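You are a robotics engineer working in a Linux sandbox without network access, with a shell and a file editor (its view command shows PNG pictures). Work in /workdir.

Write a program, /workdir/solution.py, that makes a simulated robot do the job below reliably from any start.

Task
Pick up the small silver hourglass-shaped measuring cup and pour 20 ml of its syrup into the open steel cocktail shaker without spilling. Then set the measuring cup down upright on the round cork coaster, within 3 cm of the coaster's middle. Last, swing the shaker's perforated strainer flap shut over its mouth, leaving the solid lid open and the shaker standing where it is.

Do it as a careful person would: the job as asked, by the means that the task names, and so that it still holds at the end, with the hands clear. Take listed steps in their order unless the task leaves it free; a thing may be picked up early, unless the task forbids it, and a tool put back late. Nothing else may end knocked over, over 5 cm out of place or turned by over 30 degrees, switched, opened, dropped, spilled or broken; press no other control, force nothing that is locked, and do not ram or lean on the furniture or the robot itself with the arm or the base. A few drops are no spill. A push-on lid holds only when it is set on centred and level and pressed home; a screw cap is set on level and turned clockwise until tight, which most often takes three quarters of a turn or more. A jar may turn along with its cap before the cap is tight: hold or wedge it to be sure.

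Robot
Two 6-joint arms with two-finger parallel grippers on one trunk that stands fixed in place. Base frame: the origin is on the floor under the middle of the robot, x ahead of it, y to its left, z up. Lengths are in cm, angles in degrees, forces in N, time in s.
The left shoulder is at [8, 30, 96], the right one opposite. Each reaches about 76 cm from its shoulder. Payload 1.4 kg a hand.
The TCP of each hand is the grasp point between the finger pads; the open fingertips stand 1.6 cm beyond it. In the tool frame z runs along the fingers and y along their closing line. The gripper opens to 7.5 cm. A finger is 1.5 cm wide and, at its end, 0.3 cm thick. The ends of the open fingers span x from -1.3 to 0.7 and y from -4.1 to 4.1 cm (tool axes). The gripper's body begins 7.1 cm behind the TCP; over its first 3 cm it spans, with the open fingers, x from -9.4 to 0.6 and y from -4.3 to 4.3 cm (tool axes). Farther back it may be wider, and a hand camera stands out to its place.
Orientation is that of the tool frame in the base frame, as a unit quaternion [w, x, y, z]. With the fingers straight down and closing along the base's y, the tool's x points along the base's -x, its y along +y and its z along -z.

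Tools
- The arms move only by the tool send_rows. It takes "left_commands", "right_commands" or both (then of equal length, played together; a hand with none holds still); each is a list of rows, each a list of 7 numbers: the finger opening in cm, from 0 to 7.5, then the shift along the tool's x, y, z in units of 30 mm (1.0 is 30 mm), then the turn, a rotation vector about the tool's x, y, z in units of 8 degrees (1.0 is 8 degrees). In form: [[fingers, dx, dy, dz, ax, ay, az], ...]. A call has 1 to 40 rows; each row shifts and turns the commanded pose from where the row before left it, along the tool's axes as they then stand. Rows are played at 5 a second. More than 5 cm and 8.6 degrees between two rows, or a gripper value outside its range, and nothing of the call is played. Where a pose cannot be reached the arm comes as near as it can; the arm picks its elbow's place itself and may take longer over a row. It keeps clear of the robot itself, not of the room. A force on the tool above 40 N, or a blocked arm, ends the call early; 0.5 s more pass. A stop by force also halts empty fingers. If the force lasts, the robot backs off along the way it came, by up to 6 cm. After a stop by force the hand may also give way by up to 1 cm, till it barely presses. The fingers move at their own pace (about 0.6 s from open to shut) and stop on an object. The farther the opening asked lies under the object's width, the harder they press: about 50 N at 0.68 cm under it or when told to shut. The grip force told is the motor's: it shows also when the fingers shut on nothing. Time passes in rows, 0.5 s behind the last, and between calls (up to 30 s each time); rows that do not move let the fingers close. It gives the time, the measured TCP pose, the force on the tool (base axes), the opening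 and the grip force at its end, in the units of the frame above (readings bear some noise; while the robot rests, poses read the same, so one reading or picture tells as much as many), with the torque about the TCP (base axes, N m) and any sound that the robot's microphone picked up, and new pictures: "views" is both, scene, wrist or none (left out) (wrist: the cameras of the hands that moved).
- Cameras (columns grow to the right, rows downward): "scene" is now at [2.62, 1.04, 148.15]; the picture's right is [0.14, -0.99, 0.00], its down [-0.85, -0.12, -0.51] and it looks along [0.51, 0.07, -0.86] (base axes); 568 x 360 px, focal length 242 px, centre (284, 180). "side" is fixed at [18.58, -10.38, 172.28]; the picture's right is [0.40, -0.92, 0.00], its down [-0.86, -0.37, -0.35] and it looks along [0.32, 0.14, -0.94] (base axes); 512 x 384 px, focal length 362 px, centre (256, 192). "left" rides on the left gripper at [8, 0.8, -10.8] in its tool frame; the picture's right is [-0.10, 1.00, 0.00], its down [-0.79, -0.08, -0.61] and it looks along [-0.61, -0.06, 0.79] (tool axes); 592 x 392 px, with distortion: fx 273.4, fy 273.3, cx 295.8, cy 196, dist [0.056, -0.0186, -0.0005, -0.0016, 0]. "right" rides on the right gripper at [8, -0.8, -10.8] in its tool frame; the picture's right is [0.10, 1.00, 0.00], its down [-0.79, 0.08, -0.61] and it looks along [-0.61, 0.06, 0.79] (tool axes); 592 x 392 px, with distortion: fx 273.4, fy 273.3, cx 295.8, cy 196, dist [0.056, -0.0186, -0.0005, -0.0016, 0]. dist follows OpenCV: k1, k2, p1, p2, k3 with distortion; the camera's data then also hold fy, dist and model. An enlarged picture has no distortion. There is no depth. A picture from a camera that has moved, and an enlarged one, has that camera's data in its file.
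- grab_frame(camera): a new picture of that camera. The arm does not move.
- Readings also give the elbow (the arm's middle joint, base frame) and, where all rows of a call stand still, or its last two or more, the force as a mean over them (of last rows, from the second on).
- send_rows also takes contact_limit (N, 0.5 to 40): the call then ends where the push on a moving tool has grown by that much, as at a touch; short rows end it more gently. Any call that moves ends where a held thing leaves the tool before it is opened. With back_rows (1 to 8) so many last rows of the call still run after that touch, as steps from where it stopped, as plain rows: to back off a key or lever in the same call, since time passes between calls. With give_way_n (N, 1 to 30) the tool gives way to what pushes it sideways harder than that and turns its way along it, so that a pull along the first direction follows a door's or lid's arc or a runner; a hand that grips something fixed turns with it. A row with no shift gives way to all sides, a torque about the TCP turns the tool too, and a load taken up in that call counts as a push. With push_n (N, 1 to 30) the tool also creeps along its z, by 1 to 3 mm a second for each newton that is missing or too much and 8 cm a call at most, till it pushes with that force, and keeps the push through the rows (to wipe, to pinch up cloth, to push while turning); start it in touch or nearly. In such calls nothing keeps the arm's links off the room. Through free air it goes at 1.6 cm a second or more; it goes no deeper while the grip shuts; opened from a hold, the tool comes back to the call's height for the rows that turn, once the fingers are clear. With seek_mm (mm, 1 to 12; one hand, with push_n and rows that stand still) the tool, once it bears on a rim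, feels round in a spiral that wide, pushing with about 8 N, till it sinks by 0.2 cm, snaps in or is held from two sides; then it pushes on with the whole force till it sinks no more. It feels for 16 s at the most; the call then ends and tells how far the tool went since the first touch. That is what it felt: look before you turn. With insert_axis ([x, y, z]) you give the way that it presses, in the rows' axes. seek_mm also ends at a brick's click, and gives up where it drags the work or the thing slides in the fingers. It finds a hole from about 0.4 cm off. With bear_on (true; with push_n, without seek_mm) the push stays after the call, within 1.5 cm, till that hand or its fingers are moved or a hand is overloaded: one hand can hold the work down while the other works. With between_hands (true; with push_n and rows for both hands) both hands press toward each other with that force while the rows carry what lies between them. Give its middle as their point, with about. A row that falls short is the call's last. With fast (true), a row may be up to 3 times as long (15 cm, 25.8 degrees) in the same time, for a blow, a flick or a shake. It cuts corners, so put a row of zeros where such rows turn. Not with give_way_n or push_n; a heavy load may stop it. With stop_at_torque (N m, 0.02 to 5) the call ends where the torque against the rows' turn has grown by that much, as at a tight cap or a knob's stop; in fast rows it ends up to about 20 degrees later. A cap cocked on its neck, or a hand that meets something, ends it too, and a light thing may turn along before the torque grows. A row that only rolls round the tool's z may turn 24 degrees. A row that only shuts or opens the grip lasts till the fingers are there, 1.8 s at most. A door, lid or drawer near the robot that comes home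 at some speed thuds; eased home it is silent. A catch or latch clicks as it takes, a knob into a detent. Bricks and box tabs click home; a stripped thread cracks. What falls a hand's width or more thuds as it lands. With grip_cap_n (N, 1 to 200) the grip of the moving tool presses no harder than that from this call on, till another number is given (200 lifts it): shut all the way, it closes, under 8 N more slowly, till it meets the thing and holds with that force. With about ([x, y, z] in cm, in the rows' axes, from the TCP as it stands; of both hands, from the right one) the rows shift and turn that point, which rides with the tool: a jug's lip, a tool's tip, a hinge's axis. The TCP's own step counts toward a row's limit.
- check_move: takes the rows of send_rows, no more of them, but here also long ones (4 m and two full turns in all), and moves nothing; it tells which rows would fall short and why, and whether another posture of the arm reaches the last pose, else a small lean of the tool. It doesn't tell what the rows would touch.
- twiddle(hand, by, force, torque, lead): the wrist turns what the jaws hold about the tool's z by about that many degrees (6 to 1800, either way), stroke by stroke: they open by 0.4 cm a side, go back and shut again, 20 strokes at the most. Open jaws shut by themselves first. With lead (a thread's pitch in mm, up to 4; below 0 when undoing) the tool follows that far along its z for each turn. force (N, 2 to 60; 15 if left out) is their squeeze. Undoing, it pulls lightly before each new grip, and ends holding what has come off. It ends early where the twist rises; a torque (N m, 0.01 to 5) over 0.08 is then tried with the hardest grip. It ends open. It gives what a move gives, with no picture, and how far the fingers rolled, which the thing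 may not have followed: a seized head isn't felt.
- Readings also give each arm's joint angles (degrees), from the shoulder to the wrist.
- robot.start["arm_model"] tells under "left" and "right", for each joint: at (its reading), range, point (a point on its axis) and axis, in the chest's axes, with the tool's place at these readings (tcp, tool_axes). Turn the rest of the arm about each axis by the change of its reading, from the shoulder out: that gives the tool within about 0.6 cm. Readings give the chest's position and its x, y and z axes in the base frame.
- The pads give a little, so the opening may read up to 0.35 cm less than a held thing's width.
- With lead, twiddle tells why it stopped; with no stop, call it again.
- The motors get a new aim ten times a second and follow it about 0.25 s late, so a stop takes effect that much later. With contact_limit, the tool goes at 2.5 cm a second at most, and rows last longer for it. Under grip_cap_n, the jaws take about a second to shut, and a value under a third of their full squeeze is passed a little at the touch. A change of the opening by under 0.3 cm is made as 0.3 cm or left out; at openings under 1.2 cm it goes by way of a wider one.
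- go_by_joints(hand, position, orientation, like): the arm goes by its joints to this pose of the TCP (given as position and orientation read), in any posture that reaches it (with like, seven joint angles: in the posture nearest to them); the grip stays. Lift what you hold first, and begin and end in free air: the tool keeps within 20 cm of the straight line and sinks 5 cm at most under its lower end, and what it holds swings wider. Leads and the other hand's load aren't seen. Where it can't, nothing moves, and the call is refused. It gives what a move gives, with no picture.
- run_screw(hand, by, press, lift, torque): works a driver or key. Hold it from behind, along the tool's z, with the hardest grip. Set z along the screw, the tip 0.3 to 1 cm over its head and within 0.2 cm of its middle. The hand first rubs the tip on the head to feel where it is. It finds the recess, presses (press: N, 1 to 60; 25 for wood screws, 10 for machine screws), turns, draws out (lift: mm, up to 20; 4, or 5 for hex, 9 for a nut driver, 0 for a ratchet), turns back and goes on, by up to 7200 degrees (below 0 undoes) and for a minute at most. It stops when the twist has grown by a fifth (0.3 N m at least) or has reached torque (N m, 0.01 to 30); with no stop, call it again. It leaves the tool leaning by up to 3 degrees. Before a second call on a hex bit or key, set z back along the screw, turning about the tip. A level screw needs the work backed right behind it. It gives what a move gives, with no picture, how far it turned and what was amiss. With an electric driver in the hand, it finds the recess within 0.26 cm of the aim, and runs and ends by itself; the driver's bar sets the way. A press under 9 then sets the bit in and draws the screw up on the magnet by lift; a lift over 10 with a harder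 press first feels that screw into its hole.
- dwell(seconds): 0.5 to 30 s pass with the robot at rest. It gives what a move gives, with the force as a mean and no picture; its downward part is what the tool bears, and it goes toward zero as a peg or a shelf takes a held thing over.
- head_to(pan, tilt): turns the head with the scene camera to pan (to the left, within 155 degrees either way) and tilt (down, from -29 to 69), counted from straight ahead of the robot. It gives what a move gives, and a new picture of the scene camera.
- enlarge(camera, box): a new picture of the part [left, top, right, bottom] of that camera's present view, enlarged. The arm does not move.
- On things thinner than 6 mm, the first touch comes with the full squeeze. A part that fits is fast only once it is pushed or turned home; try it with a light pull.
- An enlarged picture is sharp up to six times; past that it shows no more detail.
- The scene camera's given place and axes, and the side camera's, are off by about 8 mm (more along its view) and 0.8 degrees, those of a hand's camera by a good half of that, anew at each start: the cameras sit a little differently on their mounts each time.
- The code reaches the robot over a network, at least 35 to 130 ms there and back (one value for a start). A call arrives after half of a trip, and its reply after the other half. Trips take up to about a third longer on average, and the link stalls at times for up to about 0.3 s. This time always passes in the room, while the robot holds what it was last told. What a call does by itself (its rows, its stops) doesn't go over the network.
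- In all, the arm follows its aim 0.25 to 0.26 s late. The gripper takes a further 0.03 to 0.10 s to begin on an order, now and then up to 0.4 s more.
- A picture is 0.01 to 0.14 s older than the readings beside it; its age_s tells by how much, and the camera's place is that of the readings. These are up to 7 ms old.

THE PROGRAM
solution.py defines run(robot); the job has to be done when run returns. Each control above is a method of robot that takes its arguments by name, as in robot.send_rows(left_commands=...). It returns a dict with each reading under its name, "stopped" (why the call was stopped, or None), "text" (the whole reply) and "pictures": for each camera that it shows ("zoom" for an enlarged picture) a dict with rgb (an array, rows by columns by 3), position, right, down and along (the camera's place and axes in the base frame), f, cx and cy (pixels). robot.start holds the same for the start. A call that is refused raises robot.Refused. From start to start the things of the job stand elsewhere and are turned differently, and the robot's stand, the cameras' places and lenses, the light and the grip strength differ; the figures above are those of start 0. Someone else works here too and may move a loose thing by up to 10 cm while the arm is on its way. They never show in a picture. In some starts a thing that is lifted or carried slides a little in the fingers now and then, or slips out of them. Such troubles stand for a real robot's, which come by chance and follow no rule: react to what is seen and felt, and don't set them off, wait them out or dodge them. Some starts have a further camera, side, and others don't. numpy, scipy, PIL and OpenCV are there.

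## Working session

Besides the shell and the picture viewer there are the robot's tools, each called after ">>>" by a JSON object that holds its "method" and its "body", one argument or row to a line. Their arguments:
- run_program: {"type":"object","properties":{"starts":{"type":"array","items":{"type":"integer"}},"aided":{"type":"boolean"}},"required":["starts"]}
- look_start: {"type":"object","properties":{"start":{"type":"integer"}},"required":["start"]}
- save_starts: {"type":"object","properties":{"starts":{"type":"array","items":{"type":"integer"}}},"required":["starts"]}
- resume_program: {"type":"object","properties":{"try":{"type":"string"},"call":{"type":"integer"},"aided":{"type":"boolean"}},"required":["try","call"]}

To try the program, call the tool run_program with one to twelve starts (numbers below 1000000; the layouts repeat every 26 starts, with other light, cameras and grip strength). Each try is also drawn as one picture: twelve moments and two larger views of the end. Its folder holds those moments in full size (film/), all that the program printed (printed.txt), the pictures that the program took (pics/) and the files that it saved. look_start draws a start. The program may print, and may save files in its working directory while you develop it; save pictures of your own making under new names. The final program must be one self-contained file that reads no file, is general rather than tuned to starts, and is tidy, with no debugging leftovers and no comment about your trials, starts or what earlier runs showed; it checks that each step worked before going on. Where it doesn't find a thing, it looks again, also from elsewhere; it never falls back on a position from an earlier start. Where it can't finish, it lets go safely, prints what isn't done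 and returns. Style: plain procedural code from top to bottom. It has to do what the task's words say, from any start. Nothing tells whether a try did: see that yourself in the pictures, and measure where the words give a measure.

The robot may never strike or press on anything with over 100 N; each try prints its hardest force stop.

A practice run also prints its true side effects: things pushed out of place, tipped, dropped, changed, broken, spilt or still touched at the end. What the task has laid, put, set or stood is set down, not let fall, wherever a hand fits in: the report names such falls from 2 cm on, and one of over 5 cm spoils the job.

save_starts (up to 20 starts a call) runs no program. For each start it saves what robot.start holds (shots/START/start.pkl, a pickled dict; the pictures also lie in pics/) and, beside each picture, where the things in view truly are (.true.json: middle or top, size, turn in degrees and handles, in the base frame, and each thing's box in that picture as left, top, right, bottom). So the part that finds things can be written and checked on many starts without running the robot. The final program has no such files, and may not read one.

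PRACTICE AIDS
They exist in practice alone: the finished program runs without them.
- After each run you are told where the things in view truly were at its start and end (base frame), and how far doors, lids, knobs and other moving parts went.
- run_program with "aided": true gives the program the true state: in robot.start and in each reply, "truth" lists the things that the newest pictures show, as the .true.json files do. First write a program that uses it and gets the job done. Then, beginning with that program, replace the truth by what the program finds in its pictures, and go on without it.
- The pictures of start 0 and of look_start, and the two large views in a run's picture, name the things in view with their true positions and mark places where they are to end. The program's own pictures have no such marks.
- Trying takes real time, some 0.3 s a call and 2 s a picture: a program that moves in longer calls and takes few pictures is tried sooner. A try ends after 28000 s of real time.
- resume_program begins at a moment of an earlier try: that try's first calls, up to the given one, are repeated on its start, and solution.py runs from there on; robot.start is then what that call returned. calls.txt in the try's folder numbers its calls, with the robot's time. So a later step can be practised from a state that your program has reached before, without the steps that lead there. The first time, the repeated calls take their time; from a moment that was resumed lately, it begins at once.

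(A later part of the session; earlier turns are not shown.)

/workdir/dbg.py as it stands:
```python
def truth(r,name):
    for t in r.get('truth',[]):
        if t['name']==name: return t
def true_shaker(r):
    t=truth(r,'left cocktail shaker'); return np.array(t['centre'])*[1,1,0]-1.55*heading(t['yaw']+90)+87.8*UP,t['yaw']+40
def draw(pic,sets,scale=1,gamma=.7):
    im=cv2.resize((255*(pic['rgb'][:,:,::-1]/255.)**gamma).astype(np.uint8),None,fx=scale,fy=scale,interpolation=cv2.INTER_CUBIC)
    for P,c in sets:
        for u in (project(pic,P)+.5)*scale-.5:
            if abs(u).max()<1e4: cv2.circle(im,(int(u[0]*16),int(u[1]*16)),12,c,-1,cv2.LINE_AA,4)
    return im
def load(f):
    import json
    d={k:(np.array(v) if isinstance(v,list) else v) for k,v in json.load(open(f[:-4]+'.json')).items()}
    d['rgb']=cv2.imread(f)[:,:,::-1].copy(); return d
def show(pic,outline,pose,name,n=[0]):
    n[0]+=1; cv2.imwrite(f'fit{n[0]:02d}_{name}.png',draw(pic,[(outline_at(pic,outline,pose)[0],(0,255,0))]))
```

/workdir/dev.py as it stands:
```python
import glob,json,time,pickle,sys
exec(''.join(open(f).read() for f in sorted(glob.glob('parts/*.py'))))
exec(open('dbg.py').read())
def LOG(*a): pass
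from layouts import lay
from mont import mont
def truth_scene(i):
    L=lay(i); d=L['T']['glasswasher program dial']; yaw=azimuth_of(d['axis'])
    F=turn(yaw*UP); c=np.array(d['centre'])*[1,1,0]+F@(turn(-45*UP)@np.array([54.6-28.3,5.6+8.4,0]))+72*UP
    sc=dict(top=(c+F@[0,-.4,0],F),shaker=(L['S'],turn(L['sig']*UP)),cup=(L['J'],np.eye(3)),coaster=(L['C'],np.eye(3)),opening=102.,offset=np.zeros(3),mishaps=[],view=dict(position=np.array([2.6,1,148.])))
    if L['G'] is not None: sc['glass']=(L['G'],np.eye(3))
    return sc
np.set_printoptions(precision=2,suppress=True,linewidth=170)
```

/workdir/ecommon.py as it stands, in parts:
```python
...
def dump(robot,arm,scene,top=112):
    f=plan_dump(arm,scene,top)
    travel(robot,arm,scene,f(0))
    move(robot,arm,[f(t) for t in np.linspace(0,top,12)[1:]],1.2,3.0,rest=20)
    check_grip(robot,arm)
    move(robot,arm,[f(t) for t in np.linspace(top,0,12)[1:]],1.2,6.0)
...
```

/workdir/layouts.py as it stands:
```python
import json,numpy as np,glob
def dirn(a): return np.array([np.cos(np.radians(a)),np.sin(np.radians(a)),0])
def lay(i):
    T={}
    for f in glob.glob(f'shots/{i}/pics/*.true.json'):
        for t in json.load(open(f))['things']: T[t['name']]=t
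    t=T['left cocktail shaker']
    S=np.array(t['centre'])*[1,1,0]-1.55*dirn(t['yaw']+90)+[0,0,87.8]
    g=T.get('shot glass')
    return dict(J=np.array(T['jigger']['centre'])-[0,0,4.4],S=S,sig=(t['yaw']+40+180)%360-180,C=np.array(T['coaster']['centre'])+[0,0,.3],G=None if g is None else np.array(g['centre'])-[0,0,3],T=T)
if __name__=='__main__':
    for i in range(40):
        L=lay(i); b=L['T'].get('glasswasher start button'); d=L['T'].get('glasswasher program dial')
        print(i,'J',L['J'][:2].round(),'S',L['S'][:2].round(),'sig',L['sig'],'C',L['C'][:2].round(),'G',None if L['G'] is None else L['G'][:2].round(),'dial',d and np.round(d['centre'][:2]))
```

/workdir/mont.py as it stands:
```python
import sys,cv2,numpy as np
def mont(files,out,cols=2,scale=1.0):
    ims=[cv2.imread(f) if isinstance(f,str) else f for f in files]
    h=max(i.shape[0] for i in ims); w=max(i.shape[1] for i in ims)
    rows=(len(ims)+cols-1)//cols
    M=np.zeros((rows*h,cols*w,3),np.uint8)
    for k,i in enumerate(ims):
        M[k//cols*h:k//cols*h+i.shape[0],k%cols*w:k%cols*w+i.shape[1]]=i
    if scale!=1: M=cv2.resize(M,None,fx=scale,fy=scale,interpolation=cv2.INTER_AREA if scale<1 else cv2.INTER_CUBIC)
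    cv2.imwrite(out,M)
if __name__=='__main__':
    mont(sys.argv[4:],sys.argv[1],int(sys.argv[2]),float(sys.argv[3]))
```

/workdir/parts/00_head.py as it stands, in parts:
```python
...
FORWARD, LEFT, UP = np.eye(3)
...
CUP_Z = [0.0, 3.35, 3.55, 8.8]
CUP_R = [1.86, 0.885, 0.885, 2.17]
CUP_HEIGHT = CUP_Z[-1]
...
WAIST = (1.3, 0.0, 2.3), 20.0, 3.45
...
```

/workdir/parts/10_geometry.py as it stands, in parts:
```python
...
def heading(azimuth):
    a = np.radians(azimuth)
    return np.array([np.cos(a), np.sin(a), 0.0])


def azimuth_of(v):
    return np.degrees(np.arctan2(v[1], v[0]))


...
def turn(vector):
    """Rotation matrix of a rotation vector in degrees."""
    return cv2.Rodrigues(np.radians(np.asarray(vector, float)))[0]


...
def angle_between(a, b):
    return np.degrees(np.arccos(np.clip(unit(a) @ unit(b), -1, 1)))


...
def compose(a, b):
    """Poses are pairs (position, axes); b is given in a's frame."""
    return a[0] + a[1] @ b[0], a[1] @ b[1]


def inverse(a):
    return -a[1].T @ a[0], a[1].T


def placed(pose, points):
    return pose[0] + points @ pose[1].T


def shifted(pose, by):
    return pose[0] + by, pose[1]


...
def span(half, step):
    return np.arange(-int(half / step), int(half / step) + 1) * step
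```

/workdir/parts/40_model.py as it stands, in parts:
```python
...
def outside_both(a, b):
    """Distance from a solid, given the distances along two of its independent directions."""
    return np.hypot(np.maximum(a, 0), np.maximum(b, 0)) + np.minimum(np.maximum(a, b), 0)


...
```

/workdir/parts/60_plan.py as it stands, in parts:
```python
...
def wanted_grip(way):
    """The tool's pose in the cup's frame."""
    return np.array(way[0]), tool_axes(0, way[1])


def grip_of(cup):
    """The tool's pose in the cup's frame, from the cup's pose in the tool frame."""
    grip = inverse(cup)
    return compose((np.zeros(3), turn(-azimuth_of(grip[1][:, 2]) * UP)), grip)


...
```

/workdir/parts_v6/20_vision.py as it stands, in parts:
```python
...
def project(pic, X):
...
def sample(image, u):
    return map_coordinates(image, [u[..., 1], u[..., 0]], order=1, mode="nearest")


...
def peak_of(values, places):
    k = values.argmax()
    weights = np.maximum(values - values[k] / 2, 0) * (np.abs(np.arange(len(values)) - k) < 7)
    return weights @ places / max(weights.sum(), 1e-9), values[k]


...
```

View /workdir/v/a.png

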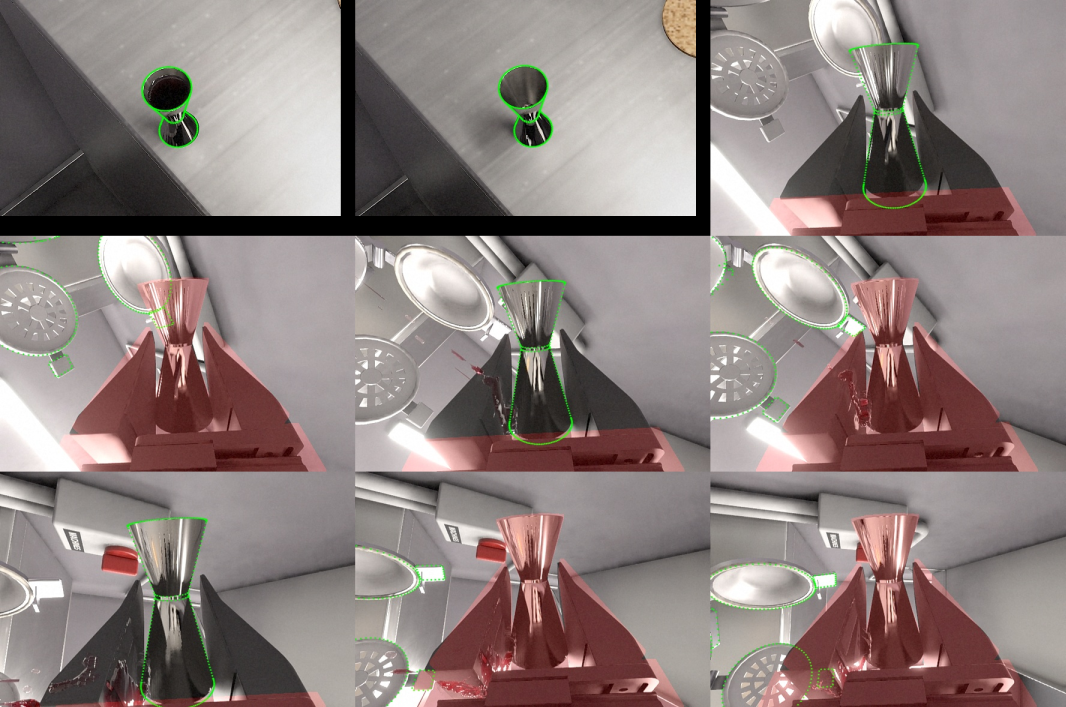

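View /workdir/v/b.png

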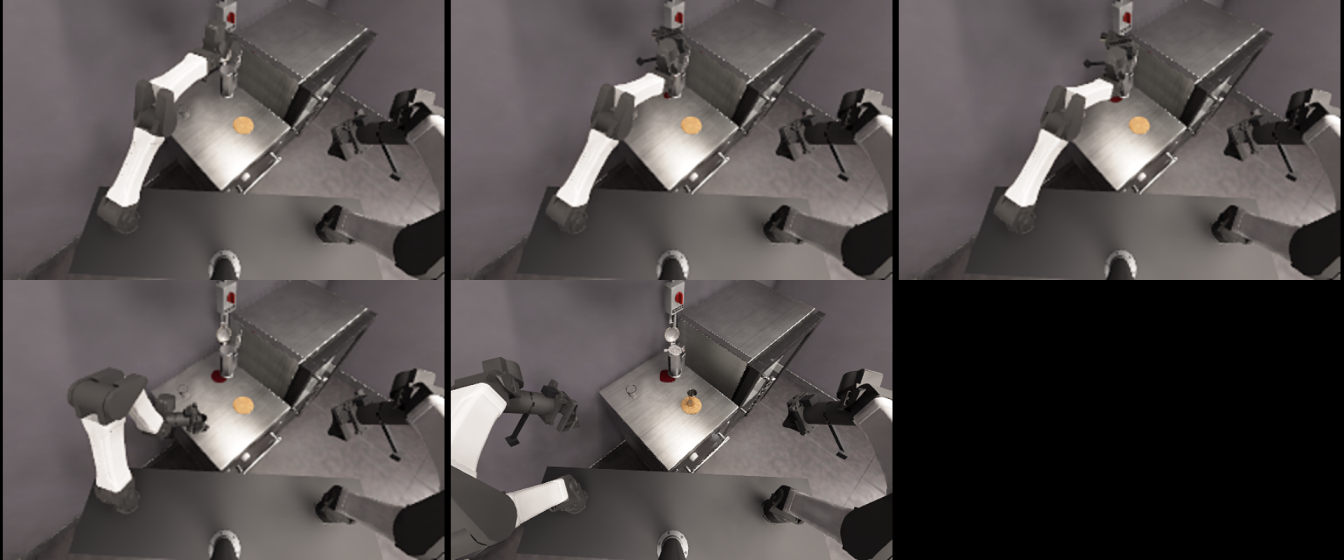

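```bash
cd /workdir && grep -h " pour " runs/03[3-8]_*/log.txt | cut -c1-110 | awk '{print $3,$4,$5,$6,$7,$8,$9,$10,$11,$12,$13,$14}' | sort -k4 -n | head -50; grep -m1 " content " runs/0[23]*_start*/log.txt | awk '{print $1,$3}' | sed 's/runs.//; s/.log.txt:[0-9]*//' | tr '\n' ' '; grep -n "def syrup_level" -A32 parts/20_vision.py
```

```text
0.03 [ -13.42 -105. 1. 13. 14. 14. 13. 14. 13. 12.
0.58 [ -6.75 -90. 0. 18. 17. 16. 16. 15. 14. 14.
0.59 [ 52.19 -90. 0. 12. 11. 10. 9. 10. 11. 12.
0.78 [ -0.44 -60. 13. 12. 11. 10. 9. 8. 9. ]
0.72 [10.95 90. 0. 18. 17. 16. 15. 14. 14. 14. ]
0.79 [-70.81 75. 0. 12. 11. 10. 9. 10. 11. 12. ]
0.83 [42.34 90. 0. 18. 17. 16. 15. 14. 14. 14. ]
0.84 [38.02 60. 0. 12. 11. 10. 9. 8. 8. 9. ]
0.53 [36.77 90. 1. 13. 12. 11. 10. 10. 11. 12. ]
0.61 [-34.49 75. 1. 12. 11. 10. 9. 8. 7. 8. ]
0.77 [-50.23 75. 12. 11. 10. 9. 8. 9. 10. ] 
0.81 [-51.33 75. 12. 11. 10. 9. 8. 8. 9. ] 
0.88 [-2.15 90. 12. 11. 10. 10. 11. 12. 13. ] 
0.93 [-25.16 90. 12. 11. 10. 10. 11. 12. 13. ] 
0.82 [-40.14 60. 13. 12. 11. 10. 9. 8. 9. ] 
0.94 [-24.88 90. 13. 12. 11. 10. 11. 12. 13. ] 
0.98 [-10.33 90. 13. 12. 11. 10. 11. 12. 13. ] 
0.81 [-25.73 -90. 14. 13. 12. 11. 12. 12. 13. ] 
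0.89 [-71.63 90. 14. 13. 12. 11. 11. 12. 13. ] 
0.91 [-25.99 -90. 14. 13. 12. 11. 12. 12. 13. ] 
0.61 [-1.16 90. 15. 14. 13. 12. 12. 13. 14. ] 
0.78 [-1. 90. 15. 14. 13. 12. 12. 13. 13.]  
0.36 [-15.09 90. 16. 15. 14. 13. 12. 13. 13. ] 
0.47 [-11.14 90. 16. 15. 14. 13. 13. 13. 14. ] 
0.61 [-11.15 90. 16. 15. 14. 13. 13. 13. 14. ] 
0.73 [-4.71 90. 16. 15. 14. 13. 12. 12. 13. ] 
0.87 [ 6.05 90. 0. 14. 13. 12. 11. 11. 12. 13.
022_start1 24.65 022_start13 25.10 022_start3 25.77 022_start9 25.10 023_start1 24.67 023_start13 25.05 023_start3 25.76 023_start9 25.12 024_start11 25.16 024_start15 25.04 024_start19 24.84 024_start21 24.77 024_start24 23.20 024_start3 25.93 024_start6 25.18 024_start8 24.93 025_start0 25.82 025_start16 24.85 025_start18 24.09 025_start2 25.87 025_start23 24.87 025_start24 25.27 025_start5 25.77 025_start8 24.80 026_start10 24.62 026_start12 25.25 026_start14 24.72 026_start17 24.83 026_start18 24.36 026_start2 25.95 026_start20 25.11 026_start22 25.14 026_start4 25.17 026_start5 25.34 026_start7 24.92 026_start8 24.94 027_start104 25.19 027_start1087 24.80 027_start131 26.23 027_start2023 24.80 027_start211 26.10 027_start292 26.52 027_start373 25.15 027_start4 25.22 027_start401 25.17 027_start51 25.10 027_start533 24.98 027_start717 25.10 029_start211 26.07 029_start3113 25.01 029_start3274 25.08 029_start4004 25.82 029_start4116 25.86 029_start4228 25.90 029_start4333 25.35 029_start4454 24.87 029_start4555 25.50 029_start533 25.07 030_start16 24.75 030_start17 25.32 030_start18 24.19 030_start3113 25.04 030_start4004 25.84 030_start4116 26.05 030_start4454 24.98 030_start5 25.32 033_start12 25.48 033_start16 24.83 033_start18 24.09 033_start4004 25.74 033_start4454 24.88 033_start5 25.22 033_start7 25.00 033_start8 24.86 037_start12 24.93 037_start16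 24.84 037_start18 24.38 037_start4004 26.03 037_start4454 25.21 037_start5 25.50 037_start7 24.98 037_start8 24.88 038_start18 24.86 038_start27 20.27 038_start32 26.80 038_start37 25.79 038_start39 25.03 038_start45 24.94 038_start46 26.45 038_start47 24.63 038_start5 25.70 038_start50 25.08 292:def syrup_level(pic, cup, highest):
293-    """The height in the cup at which its far inner wall turns dark, and the strength of that edge."""
294-    eye = placed(inverse(cup), pic["position"])
295-    z = np.arange(highest, 3.6, -0.02)
296-    around = np.array([heading(azimuth_of(-eye) + a) for a in span(50, 2)])
297-    wall = (np.interp(z, CUP_Z, CUP_R) - 0.06)[:, None, None] * around + z[:, None, None] * UP
298-    shade = sample(np.log(pic["rgb"].mean(2) + 10), project(pic, placed(cup, wall)))
299-    return peak_of(np.median(shade[:-8] - shade[8:], 1), z[4:-4])
300-
301-
302-def strainer_angle(pic, shaker):
303-    """The angle at which the strainer's disc and tab lie best on edges, and how well they do."""
304-    eye, angles, scores = placed(inverse(shaker), pic["position"]), np.arange(-2, 107, 1.0), []
305-    shifts = grid(span(0.1, 0.1), span(0.1, 0.1), [0.0])
306-    for angle in angles:
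307-        score = 0
308-        for part in flap_parts(0, angle):
309-            P, T = unhidden([part], eye, lambda Q: inside_shaker(Q, angle), 16)
310-            if len(P):
311-                share = len(P) / max(len(P), 0.6 * len(part[0]))
312-                score = score + share * edge_scores(pic, placed(shaker, P), T @ shaker[1].T, shifts, 1.2) / 2
313-        scores.append(np.max(score))
314-    return max(angles[np.argmax(scores)], 0), max(scores)
315-
316-
```

```bash
cd /workdir && cat > t84.py <<'E'
import pickle,gzip,sys,cv2,numpy as np
from dev import *
ims=[]
for f in sys.argv[1:]:
    pic,pose,_,tr,_=pickle.load(gzip.open(f))
    u=project(pic,placed(pose,np.array([[0,0,8.0]])))[0]
    r=int(3.2*pic['f']/np.linalg.norm(pose[0]+8*UP-pic['position']))
    x,y=np.int32(u)
    im=pic['rgb'][max(y-r,0):y+r,max(x-r,0):x+r,::-1]
    im=cv2.resize(im,(400,400),interpolation=cv2.INTER_CUBIC)
    im=np.uint8(255*(im/255.)**0.55)
    cv2.putText(im,f[5:16],(5,20),0,0.6,(0,255,0),1)
    ims.append(im); print(f,[ (k,v) for k,v in tr.items() if 'jig' in k or 'syr' in k])
while len(ims)%3: ims.append(ims[0]*0)
cv2.imwrite('v/a.png',np.vstack([np.hstack(ims[i:i+3]) for i in range(0,len(ims),3)]))
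E
python3 t84.py runs/038_start27/level03.pkl.gz runs/038_start32/level03.pkl.gz runs/038_start18/level03.pkl.gz runs/038_start45/level03.pkl.gz runs/038_start46/level03.pkl.gz $(ls runs/03*_start1/level03.pkl.gz | tail -1) | cut -c1-400
```

```text
runs/038_start27/level03.pkl.gz [('jigger', {'name': 'jigger', 'centre': [35.4, 13.3, 76.4], 'size': [4.4, 4.2, 8.8], 'yaw': 33.0, 'tilt': 0, 'foot_top_z': [72.0, 80.8]})]
runs/038_start32/level03.pkl.gz [('jigger', {'name': 'jigger', 'centre': [45.7, 26.5, 76.4], 'size': [4.4, 4.2, 8.8], 'yaw': -86.0, 'tilt': 0, 'foot_top_z': [72.0, 80.8]})]
runs/038_start18/level03.pkl.gz [('jigger', {'name': 'jigger', 'centre': [27.9, 3.5, 76.4], 'size': [4.4, 4.2, 8.8], 'yaw': 124.0, 'tilt': 0, 'foot_top_z': [72.0, 80.8]})]
runs/038_start45/level03.pkl.gz [('jigger', {'name': 'jigger', 'centre': [38.1, 12.4, 76.4], 'size': [4.4, 4.2, 8.8], 'yaw': -77.0, 'tilt': 0, 'foot_top_z': [72.0, 80.8]})]
runs/038_start46/level03.pkl.gz [('jigger', {'name': 'jigger', 'centre': [42.3, 15.4, 76.4], 'size': [4.4, 4.2, 8.8], 'yaw': 109.0, 'tilt': 0, 'foot_top_z': [72.0, 80.8]})]ls: cannot access 'runs/03*_start1/level03.pkl.gz': No such file or directory
```

View /workdir/v/a.png

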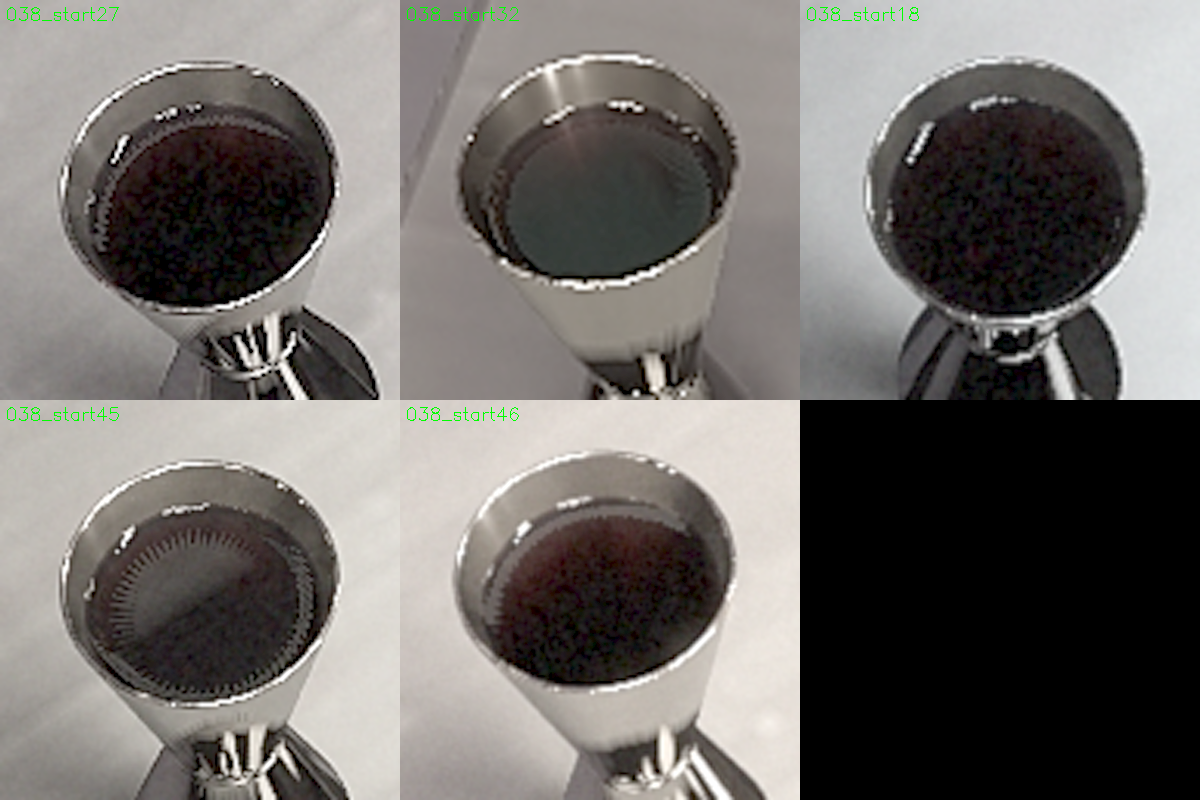

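```bash
cd /workdir && cat > t85.py <<'E'
import pickle,gzip,sys,cv2,glob,numpy as np
from dev import *
out=[]
for f in sorted(glob.glob('runs/0[23]*_start*/level*.pkl.gz')):
    try: d=pickle.load(gzip.open(f))
    except Exception as e: continue
    pic,cup=d[0],d[1]
    eye = placed(inverse(cup), pic["position"])
    z = np.arange(8.7, 3.6, -0.02)
    around = np.array([heading(azimuth_of(-eye) + a) for a in span(50, 2)])
    wall = (np.interp(z, CUP_Z, CUP_R) - 0.06)[:, None, None] * around + z[:, None, None] * UP
    u=project(pic, placed(cup, wall))
    rgb=np.stack([sample(pic['rgb'][...,c].astype(float),u) for c in range(3)],-1).astype(np.float16)
    out.append((f,int(f.split('level')[1][:2]),rgb,angle_between(eye,UP),np.linalg.norm(eye)))
pickle.dump((z,out),open('lev.pkl','wb')); print(len(out))
E
export OMP_NUM_THREADS=1; python3 t85.py; python3 -c "import matplotlib; print(matplotlib.__version__)"; grep -n "def peak_of" -A8 parts/20_vision.py
```

```text
633
286:def peak_of(values, places):
287-    k = values.argmax()
288-    weights = np.maximum(values - values[k] / 2, 0) * (np.abs(np.arange(len(values)) - k) < 7)
289-    return weights @ places / max(weights.sum(), 1e-9), values[k]
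290-
291-
292-def syrup_level(pic, cup, highest):
293-    """The height in the cup at which its far inner wall turns dark, and the strength of that edge."""
294-    eye = placed(inverse(cup), pic["position"])Traceback (most recent call last):
  File "<string>", line 1, in <module>
    import matplotlib; print(matplotlib.__version__)
    ^^^^^^^^^^^^^^^^^
ModuleNotFoundError: No module named 'matplotlib'
```

```bash
cd /workdir && cat > t86.py <<'E'
import pickle,cv2,numpy as np,sys
z,out=pickle.load(open('lev.pkl','rb'))
seen={};cols=[];cols2=[]
for f,n,rgb,ang,dist in out:
    s=f.split('/')[1].split('_start')[1]
    first=n<6
    key=(s,first)
    if key in seen: continue
    seen[key]=1
    prof=np.median(rgb.astype(float),1)
    im=np.uint8(255*(np.repeat(prof[:,None,::-1],14,1)/255).clip(0,1)**0.6); im[:,0]=0
    (cols if first else cols2).append((s,im))
def show(cols):
    im=np.hstack([c[1] for c in cols]); im=cv2.resize(im,None,fx=1.4,fy=2,interpolation=cv2.INTER_NEAREST)
    for zz in (8,7,6,5,4):
        y=int(2*(8.7-zz)/0.02); im[y,::6]=(0,255,0)
    for i,c in enumerate(cols): cv2.putText(im,c[0],(int(i*19.6),12+12*(i%3)),0,0.33,(255,0,0),1)
    return im
a,b=show(cols),show(cols2)
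w=max(a.shape[1],b.shape[1])
cv2.imwrite('v/a.png',np.vstack([np.pad(x,((0,6),(0,w-x.shape[1]),(0,0))) for x in (a,b)])); print(len(cols),len(cols2))
E
python3 t86.py
```

```text
52 51
```

View /workdir/v/a.png

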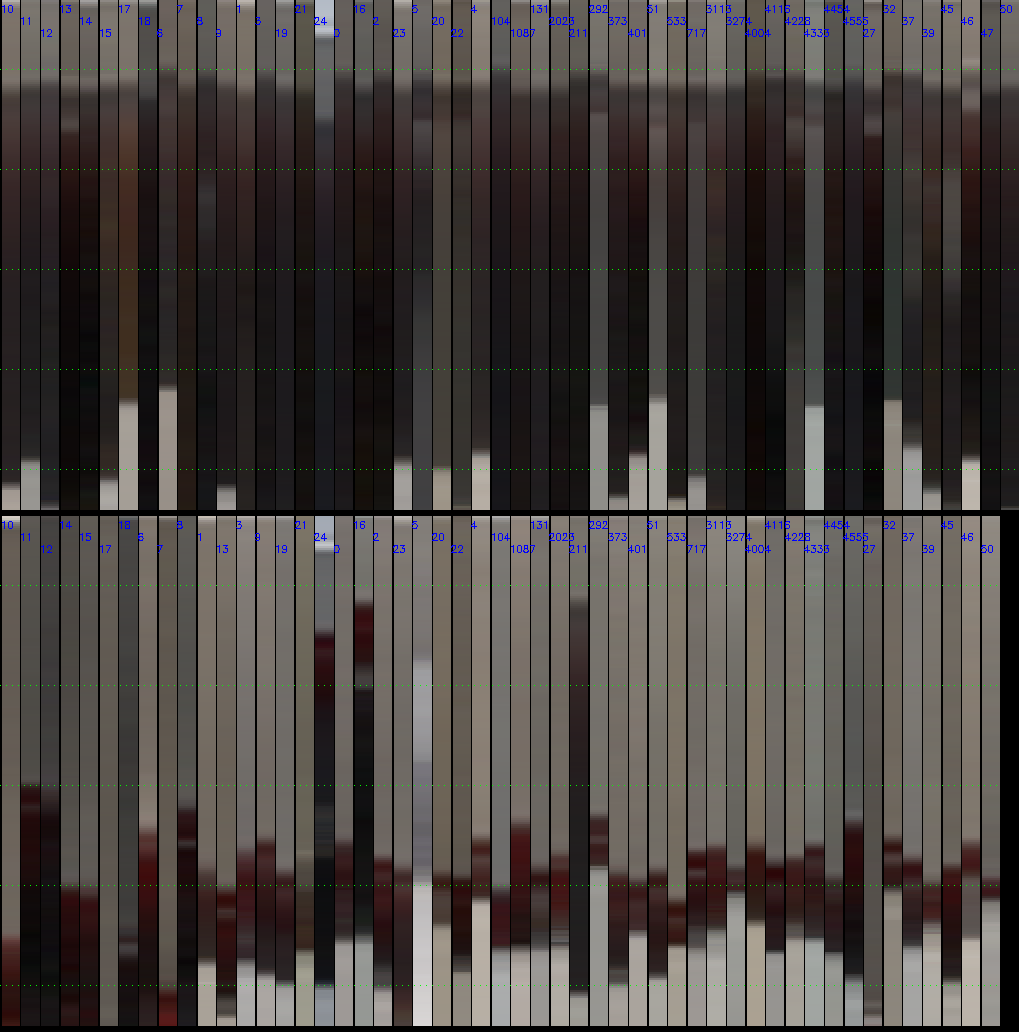

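```bash
cd /workdir && cat > t87.py <<'E'
import pickle,cv2,numpy as np,sys
from dev import *
z0,out=pickle.load(open('lev.pkl','rb'))
for f,n,rgb,ang,dist in out:
    k=z0<=8.5
    z=z0[k]; shade=np.log(rgb[k].astype(float).mean(2)+10)
    d=np.median(shade[:-8]-shade[8:],1)
    a,sa=peak_of(d,z[4:-4])
    first=np.argmax(d>0.17)
    b,sb=peak_of(d*(np.arange(len(d))<first+14),z[4:-4])
    above=d[:max(first-8,1)].max()
    if abs(a-b)>0.03 or sb<0.3 or above>0.1: print(f[5:],'old %.2f %.2f new %.2f %.2f above %.2f'%(a,sa,b,sb,above))
E
python3 t87.py | awk 'NR%1==0' | head -70
```

```text
020_start12/level23.pkl.gz old 5.76 0.56 new 6.02 0.41 above 0.05
020_start17/level22.pkl.gz old 8.33 0.03 new 8.33 0.03 above 0.03
020_start17/level23.pkl.gz old 8.38 0.03 new 8.38 0.03 above 0.03
020_start17/level24.pkl.gz old 8.25 0.03 new 8.25 0.03 above 0.02
020_start18/level22.pkl.gz old 4.28 0.65 new 4.57 0.54 above 0.06
020_start8/level24.pkl.gz old 5.34 0.99 new 5.76 0.95 above 0.03
023_start13/level01.pkl.gz old 7.54 0.70 new 7.97 0.67 above 0.06
024_start24/level01.pkl.gz old 8.35 1.00 new 8.35 1.00 above 0.74
024_start24/level02.pkl.gz old 7.63 0.66 new 8.40 0.41 above 0.41
024_start24/level14.pkl.gz old 7.54 1.46 new 8.36 0.93 above 0.79
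024_start24/level15.pkl.gz old 7.64 1.47 new 8.40 0.28 above 0.28
024_start6/level22.pkl.gz old 5.16 0.20 new 5.16 0.20 above 0.04
025_start5/level30.pkl.gz old 6.22 0.12 new 8.29 0.01 above -0.00
025_start5/level31.pkl.gz old 6.20 0.15 new 8.20 0.01 above 0.00
025_start5/level32.pkl.gz old 6.20 0.17 new 8.21 0.01 above 0.00
026_start5/level30.pkl.gz old 5.36 0.08 new 8.34 0.06 above 0.06
026_start5/level31.pkl.gz old 5.33 0.06 new 8.36 0.04 above 0.04
026_start5/level32.pkl.gz old 5.34 0.05 new 8.34 0.04 above 0.03
026_start8/level54.pkl.gz old 4.90 0.13 new 8.24 0.03 above 0.01
026_start8/level55.pkl.gz old 4.91 0.17 new 4.91 0.17 above 0.06
026_start8/level56.pkl.gz old 4.91 0.22 new 4.91 0.22 above 0.06
033_start4454/level24.pkl.gz old 5.08 1.33 new 5.08 1.33 above 0.10
038_start27/level03.pkl.gz old 7.37 0.77 new 7.83 0.65 above 0.05
038_start27/level04.pkl.gz old 7.37 0.78 new 7.84 0.71 above 0.06
038_start27/level05.pkl.gz old 7.38 0.87 new 7.84 0.72 above 0.06
038_start27/level23.pkl.gz old 3.85 0.20 new 3.85 0.20 above 0.08
038_start27/level24.pkl.gz old 3.85 0.23 new 3.85 0.23 above 0.06
038_start27/level25.pkl.gz old 3.85 0.25 new 3.85 0.25 above 0.07
038_start46/level04.pkl.gz old 7.59 0.67 new 7.98 0.66 above 0.02
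```

```bash
cd /workdir && for d in runs/038_* runs/037_*; do echo "$d $(grep ' pour ' $d/log.txt | cut -c1-48 | head -1)"; awk '/ waist /{w=1} / edge /{if(w&&n>2)w=0} w&&/ grip /{n++; print}' $d/log.txt | sed 's/ lean.*//; s/ grip//' | awk 'NR==1||NR==3||NR==8' | tr '\n' '|'; echo; done
```

```text
runs/038_start18 101 pour 0.79 [-70.81  75.     0.    12.    11. 
94 [ 2.69 -0.17 -0.44] z[-0.94  0.02 -0.35] 0.64|110 [ 2.82 -0.17 -0.55] z[-0.93  0.02 -0.37] 0.69|143 [ 2.87 -0.13 -0.54] z[-0.93  0.02 -0.37] 0.68|
runs/038_start27 41 pour 0.03 [ -13.42 -105.      1.     13.     
35 [ 3.77 -0.14 -0.06] z[-0.95  0.01 -0.31] 0.75|49 [4.18 0.16 0.13] z[-0.93 -0.01 -0.37] 0.59|94 [4.09 0.18 0.6 ] z[-0.93 -0.03 -0.37] 0.75|
runs/038_start32 44 pour 0.61 [-34.49  75.     1.    12.    11.  
36 [ 2.8  -0.23 -0.5 ] z[-0.94  0.01 -0.34] 0.62|52 [ 2.8  -0.27 -0.53] z[-0.93  0.02 -0.36] 0.59|90 [ 2.67 -0.31 -0.36] z[-0.93  0.03 -0.37] 0.64|
runs/038_start37 96 pour 0.72 [10.95 90.    0.   18.   17.   16. 
88 [ 2.39  0.16 -0.45] z[-0.92 -0.01 -0.39] 0.70|104 [ 2.37  0.14 -0.39] z[-0.92 -0.02 -0.39] 0.74|138 [ 2.35  0.18 -0.36] z[-0.92 -0.02 -0.4 ] 0.76|
runs/038_start39 110 pour 0.53 [36.77 90.    1.   13.   12.   11.
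101 [ 4.28 -0.12 -0.51] z[-0.97  0.   -0.24] 0.41|118 [ 2.58 -0.23 -0.62] z[-0.94  0.04 -0.35] 0.70|152 [ 2.44 -0.26 -0.69] z[-0.94  0.04 -0.34] 0.74|
runs/038_start45 42 pour 0.83 [42.34 90.    0.   18.   17.   16. 
34 [ 2.78  0.05 -0.37] z[-0.93 -0.01 -0.36] 0.74|51 [ 2.8   0.06 -0.35] z[-0.93 -0.01 -0.36] 0.78|83 [ 2.77  0.05 -0.29] z[-0.93 -0.01 -0.37] 0.82|
runs/038_start46 40 pour 0.58 [ -6.75 -90.     0.    18.    17.  
34 [ 2.89 -0.11 -0.56] z[-0.94  0.02 -0.35] 0.71|48 [ 2.83 -0.06 -0.45] z[-0.93  0.01 -0.36] 0.77|83 [ 2.7  -0.14 -0.37] z[-0.94  0.02 -0.35] 0.77|
runs/038_start47 43 pour 0.87 [ 6.05 90.    0.   14.   13.   12. 
35 [ 2.59 -0.02 -0.3 ] z[-0.94  0.   -0.35] 0.62|52 [ 2.65 -0.06 -0.37] z[-0.93  0.   -0.36] 0.73|86 [ 2.64 -0.01 -0.35] z[-0.93  0.01 -0.37] 0.77|
runs/038_start5 100 pour 0.84 [38.02 60.    0.   12.   11.   10.
96 [ 2.6  -0.05 -0.58] z[-0.94  0.   -0.35] 0.66|107 [ 2.58 -0.09 -0.55] z[-0.94 -0.   -0.35] 0.70|139 [ 2.58 -0.14 -0.55] z[-0.93  0.01 -0.36] 0.61|
runs/038_start50 102 pour 0.59 [ 52.19 -90.     0.    12.    11. 
96 [ 2.71  0.04 -0.88] z[-0.95  0.   -0.31] 0.75|110 [ 2.74 -0.11 -0.99] z[-0.96  0.   -0.3 ] 0.75|141 [ 2.53 -0.06 -0.97] z[-0.95 -0.   -0.31] 0.72|
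runs/037_start12 100 pour 0.82 [-40.14  60.    13.    12.    11. 
94 [ 2.66 -0.12 -0.48] z[-0.93  0.01 -0.36] 0.71|107 [ 2.69 -0.08 -0.54] z[-0.93  0.01 -0.36] 0.76|139 [ 2.69 -0.12 -0.58] z[-0.94  0.02 -0.34] 0.77|
runs/037_start16 95 pour 0.36 [-15.09  90.    16.    15.    14.  
89 [ 2.87  0.11 -0.7 ] z[-0.94 -0.01 -0.33] 0.60|103 [ 2.72  0.13 -0.46] z[-0.95 -0.02 -0.32] 0.71|138 [ 2.65  0.06 -0.69] z[-0.96 -0.   -0.3 ] 0.66|
runs/037_start18 95 pour 0.81 [-51.33  75.    12.    11.    10.  
89 [ 2.75 -0.13 -0.36] z[-0.93  0.01 -0.37] 0.67|103 [ 3.54  0.07 -0.29] z[-0.94 -0.01 -0.34] 0.69|135 [ 3.6   0.11 -0.41] z[-0.95 -0.01 -0.31] 0.71|
runs/037_start4004 111 pour 0.81 [-25.73 -90.    14.    13.    12. 
104 [ 2.67 -0.07 -0.38] z[-0.93 -0.   -0.38] 0.75|117 [ 2.64 -0.1  -0.4 ] z[-0.93  0.   -0.37] 0.67|151 [ 2.61 -0.08 -0.36] z[-0.93 -0.   -0.37] 0.73|
runs/037_start4454 39 pour 0.47 [-11.14  90.    16.    15.    14.  
33 [ 2.74 -0.05 -0.51] z[-0.94  0.   -0.35] 0.75|48 [ 2.71 -0.02 -0.48] z[-0.94  0.   -0.34] 0.79|81 [ 2.6  -0.22 -0.44] z[-0.93  0.02 -0.36] 0.68|
runs/037_start5 103 pour 0.98 [-10.33  90.    13.    12.    11. 
93 [ 2.79  0.01 -0.59] z[-0.94 -0.   -0.35] 0.73|113 [ 2.84 -0.01 -0.54] z[-0.93 -0.01 -0.36] 0.75|147 [ 2.82 -0.   -0.62] z[-0.94 -0.01 -0.35] 0.69|
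runs/037_start7 103 pour 0.94 [-24.88  90.    13.    12.    11. 
94 [ 2.59 -0.25 -0.34] z[-0.94  0.02 -0.34] 0.57|110 [ 2.57 -0.25 -0.21] z[-0.94  0.02 -0.35] 0.56|142 [ 2.69 -0.34 -0.4 ] z[-0.93  0.04 -0.37] 0.56|
runs/037_start8 39 pour 0.61 [-11.15  90.    16.    15.    14.  
33 [ 2.87  0.06 -0.37] z[-0.93 -0.01 -0.36] 0.77|47 [ 2.88  0.13 -0.35] z[-0.94 -0.01 -0.35] 0.76|84 [ 2.88  0.2  -0.4 ] z[-0.93 -0.02 -0.36] 0.74|
```

```bash
cd /workdir && cat t81.py dev.py | head -80; grep -v " rows \|true cup\| survey " runs/038_start47/log.txt | cut -c1-200 | sed -n 18,40p; grep " rows " runs/038_start47/log.txt | tail -3 | cut -c1-220
```

```text
import dev
from dev import *
for i in 1,11,16,20,8,13,23,6,18:
    sc=truth_scene(i); grip=wanted_grip(WAIST); t0=time.time(); r,pl=plan_pour('left',sc,grip); t0=time.time()-t0
    ps=[pouring(sc['shaker'],grip,*pl[:3],t,h) for t,h in zip(POUR_TILTS,pl[3])]; p,R=map(np.array,zip(*ps))
    sp=posture('left',p,R)[0]; P=p[:,None]+hand_points(3.45,inverse(grip))@R.transpose(0,2,1)
    print(i,'%.2f'%r,np.hstack(pl).round(),'spare',sp.round(),'gap',outside_things(P,sc,('cup',)).min(1).round(1),'%.1fs'%t0)
import glob,json,time,pickle,sys
exec(''.join(open(f).read() for f in sorted(glob.glob('parts/*.py'))))
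exec(open('dbg.py').read())
def LOG(*a): pass
from layouts import lay
from mont import mont
def truth_scene(i):
    L=lay(i); d=L['T']['glasswasher program dial']; yaw=azimuth_of(d['axis'])
    F=turn(yaw*UP); c=np.array(d['centre'])*[1,1,0]+F@(turn(-45*UP)@np.array([54.6-28.3,5.6+8.4,0]))+72*UP
    sc=dict(top=(c+F@[0,-.4,0],F),shaker=(L['S'],turn(L['sig']*UP)),cup=(L['J'],np.eye(3)),coaster=(L['C'],np.eye(3)),opening=102.,offset=np.zeros(3),mishaps=[],view=dict(position=np.array([2.6,1,148.])))
    if L['G'] is not None: sc['glass']=(L['G'],np.eye(3))
    return sc
np.set_printoptions(precision=2,suppress=True,linewidth=170)
52 grip [ 2.65 -0.06 -0.37] z[-0.93  0.   -0.36] 0.73 lean [ 0.72 -3.4 ] #12
54 grip [ 2.63 -0.07 -0.31] z[-0.93  0.01 -0.36] 0.75 lean [-0.7  13.36] #13
54 sight shaker [ 0.13  0.61 -1.24] 0.42 lean [-0.15 -4.06] #14
58 tilt 18.00 17.86
62 grip [ 2.69 -0.1  -0.32] z[-0.93  0.01 -0.36] 0.75 lean [-3.84 32.85] #15
62 sight shaker [ 0.27 -0.04 -0.15] 0.53 lean [ 0.37 -3.73] #16
66 tilt 40 39.35
71 grip [ 2.71 -0.04 -0.38] z[-0.93  0.01 -0.36] 0.73 lean [-4.41 47.75] #17
71 sight shaker [ 0.03  0.19 -0.11] 0.38 lean [ 0.92 -3.59] #18
75 tilt 61.69 61.75
77 grip [ 2.67 -0.03 -0.34] z[-0.93  0.01 -0.37] 0.71 lean [-6.1  51.45] #19
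77 sight shaker [-0.04  0.04 -0.14] 0.36 lean [ 0.84 -3.96] #20
80 tilt 68.19 68.71
86 grip [ 2.64 -0.01 -0.35] z[-0.93  0.01 -0.37] 0.77 lean [-5.88 52.04] #21
86 tilt 69.69 69.81
91 edge 3.08 [ 44.32 -12.05  71.27] 20
91 route 0.75 4 [ 45.82 -11.62  80.56] z[ 0.86  0.32 -0.39]
98 grip [ 2.66 -0.08 -0.35] z[-0.93  0.01 -0.37] 0.68 lean [1.95 0.15] #22
110 pressed [1.76 1.77 1.45 1.34 0.98 0.97 0.97 0.95 0.94]
116 route -0.10 4 [30. 35. 96.] z[ 0.44 -0.37 -0.82]
116 TROUBLE the left hand has no clear way
116 route -0.10 4 [30. 35. 96.] z[ 0.44 -0.37 -0.82]
116 TROUBLE the left hand has no clear way
111 rows l 2 [ 46.1 -11.9  74.6] lag [ 0.4 -0.4  0.5] lead [0. 0. 0.] F [ 2.2 -5.6  0.4] w 3.20 ff 40.60 q [ 60.  77.   0.  50.  28. 156.  66.] 
113 rows l 4 [ 46.  -11.9  74.5] lag [ 0.4 -0.4  0.4] lead [0. 0. 0.] F [ 1.4 -4.4 -0.1] w 7.49 ff 0.00 q [ 60.  77.   0.  51.  28. 156.  66.] 
116 rows l 14 [ 38.3 -14.8  80.2] lag [0.5 0.2 0.4] lead [0. 0. 0.] F [-1.1  7.3  1.1] w 7.49 ff 0.00 q [ 67.  77.   0.  32.  67. 149.  86.] 
```

```bash
cd /workdir && cat > t88.py <<'E'
from dev import *
import gzip,re
def fin(P,width):
    x,y,z=np.moveaxis(P,-1,0)
    thick = np.interp(z, [-6.0, -1.4, 1.5], [2.3, 0.62, 0.3])
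    back = np.interp(z, [-6.0, -4.2, 0.2, 1.5], [-9.0, -5.2, -2.0, -1.3])
    out=np.interp((x-back)/(0.8-back),[0,0.5,1],[0,0.6,1])*(thick-(0.2+0.25*thick))+0.2+0.25*thick
    return outside_both(0.8*(back-x),np.abs(y)-width/2-out), outside_both(0.8*(back-x),np.abs(y)-width/2-thick)
def gaps(grip,side,width=3.45):
    r=[]
    for tilt in 24,32,45,70:
        lip=CUP_R[-1]*heading(side)+CUP_HEIGHT*UP
        down=turn(-tilt*heading(side+90))@-UP
        S=placed(inverse(grip),lip+np.arange(0,12,.25)[:,None]*down)
        r.append([g.min() for g in fin(S,width)])
    return np.array(r).T
for slide in 0,.5,1,1.5,2.2:
    g=shifted(wanted_grip(WAIST),slide*UP)
    print(slide,*['%d: %s'%(s,gaps(g,s)[0].round(1)) for s in (45,60,75,90,105)])
    print(slide,*['%d: %s'%(s,gaps(g,s)[1].round(1)) for s in (45,60,75,90,105)])
for d in sorted(glob.glob('runs/03[78]_*')):
    L=open(d+'/log.txt').read().split('\n')
    k=[i for i,l in enumerate(L) if ' pour ' in l][0]
    side=float(re.findall(r'-?[\d.]+',L[k].split('[')[1])[1])
    n=[l for l in L[k:] if ' grip ' in l][2].split('#')[1]
    pic,pose,prior,_,_=pickle.load(gzip.open(d+'/grip%02d.pkl.gz'%int(n)))
    grip=grip_of(compose(inverse(prior[1]),pose))
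    print(d[5:],side,grip[0],'w',prior[2],*gaps(grip,side,prior[2]+.2).round(2))
E
python3 t88.py
```

```text
0 45: [1.1 1.7 2.1 2.1] 60: [1.1 1.4 1.6 1.7] 75: [0.8 1.  1.2 1.3] 90: [0.5 0.6 0.7 0.8] 105: [0.1 0.1 0.1 0.3]
0 45: [1.1 1.6 2.1 2.1] 60: [0.9 1.3 1.6 1.7] 75: [0.5 0.7 1.  1.3] 90: [-0.   0.1  0.3  0.6] 105: [-0.5 -0.4 -0.3 -0.1]
0.5 45: [0.9 1.4 1.8 1.8] 60: [0.9 1.2 1.4 1.4] 75: [0.6 0.8 0.9 1. ] 90: [0.3 0.4 0.4 0.5] 105: [-0.1 -0.1 -0.   0. ]
0.5 45: [0.9 1.4 1.8 1.8] 60: [0.7 1.  1.3 1.4] 75: [0.3 0.5 0.8 1. ] 90: [-0.1 -0.1  0.1  0.4] 105: [-0.5 -0.5 -0.4 -0.3]
1 45: [0.7 1.2 1.5 1.5] 60: [0.7 0.9 1.1 1.1] 75: [0.5 0.6 0.7 0.7] 90: [0.1 0.2 0.2 0.3] 105: [-0.2 -0.2 -0.2 -0.2]
1 45: [0.7 1.1 1.5 1.5] 60: [0.5 0.8 1.1 1.1] 75: [0.2 0.3 0.5 0.7] 90: [-0.2 -0.2 -0.   0.1] 105: [-0.6 -0.6 -0.5 -0.4]
1.5 45: [0.6 0.9 1.2 1.2] 60: [0.5 0.7 0.8 0.9] 75: [0.3 0.3 0.4 0.4] 90: [-0. -0. -0. -0.] 105: [-0.3 -0.3 -0.3 -0.3]
1.5 45: [0.5 0.9 1.2 1.2] 60: [0.3 0.6 0.8 0.9] 75: [0.  0.1 0.3 0.4] 90: [-0.3 -0.3 -0.2 -0.1] 105: [-0.8 -0.7 -0.6 -0.6]
2.2 45: [0.3 0.6 0.9 0.9] 60: [0.2 0.3 0.4 0.5] 75: [0.  0.1 0.1 0.1] 90: [-0.1 -0.1 -0.1 -0.1] 105: [-0.3 -0.3 -0.3 -0.3]
2.2 45: [0.2 0.5 0.9 0.9] 60: [0.1 0.2 0.4 0.5] 75: [-0.2 -0.1 -0.1  0.1] 90: [-0.5 -0.5 -0.4 -0.4] 105: [-0.9 -0.9 -0.9 -0.9]
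037_start12 60.0 [1.39 0.1  2.34] w 3.53 [0.88 1.21 1.49 1.58] [0.72 1.08 1.43 1.58]
037_start16 90.0 [ 1.35 -0.12  2.41] w 3.35 [0.45 0.56 0.68 0.8 ] [-0.01  0.14  0.36  0.66]
037_start18 75.0 [ 1.48 -0.07  3.25] w 3.71 [0.25 0.38 0.53 0.67] [-0.    0.15  0.39  0.67]
037_start4004 -90.0 [1.29 0.07 2.3 ] w 3.51 [0.33 0.42 0.52 0.62] [-0.09 -0.02  0.19  0.48]
037_start4454 90.0 [1.49 0.02 2.33] w 3.49 [0.19 0.27 0.36 0.47] [-0.22 -0.15  0.03  0.31]
037_start5 90.0 [1.56 0.02 2.44] w 3.52 [0.14 0.2  0.32 0.45] [-0.26 -0.19  0.02  0.28]
037_start7 90.0 [1.27 0.24 2.35] w 3.54 [0.17 0.27 0.4  0.56] [-0.22 -0.1   0.06  0.4 ]
037_start8 90.0 [ 1.42 -0.11  2.57] w 3.58 [0.17 0.26 0.34 0.45] [-0.25 -0.09  0.02  0.31]
038_start18 75.0 [1.57 0.11 2.46] w 3.6 [0.32 0.45 0.6  0.73] [-0.02  0.15  0.41  0.73]
038_start27 -105.0 [ 1.04 -0.08  3.99] w 3.74 [-0.51 -0.51 -0.51 -0.51] [-0.82 -0.82 -0.8  -0.74]
038_start32 75.0 [1.33 0.19 2.45] w 3.49 [0.52 0.7  0.9  1.05] [0.22 0.45 0.73 1.05]
038_start37 90.0 [ 1.25 -0.08  2.  ] w 3.5 [0.29 0.4  0.51 0.64] [-0.11 -0.04  0.17  0.49]
038_start39 90.0 [1.51 0.14 2.17] w 3.48 [0.31 0.41 0.52 0.63] [-0.16 -0.06  0.15  0.45]
038_start45 90.0 [ 1.28 -0.    2.5 ] w 3.53 [0.19 0.31 0.42 0.56] [-0.2  -0.05  0.09  0.42]
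038_start46 -90.0 [1.32 0.04 2.41] w 3.5 [0.27 0.37 0.49 0.62] [-0.15 -0.01  0.16  0.47]
038_start47 90.0 [1.27 0.08 2.39] w 3.49 [0.24 0.34 0.46 0.59] [-0.18 -0.04  0.13  0.43]
038_start5 60.0 [1.32 0.13 2.22] w 3.52 [0.93 1.28 1.58 1.67] [0.78 1.16 1.53 1.67]
038_start50 -90.0 [1.76 0.17 2.18] w 3.29 [0.46 0.55 0.64 0.73] [-0.04  0.03  0.25  0.56]
```

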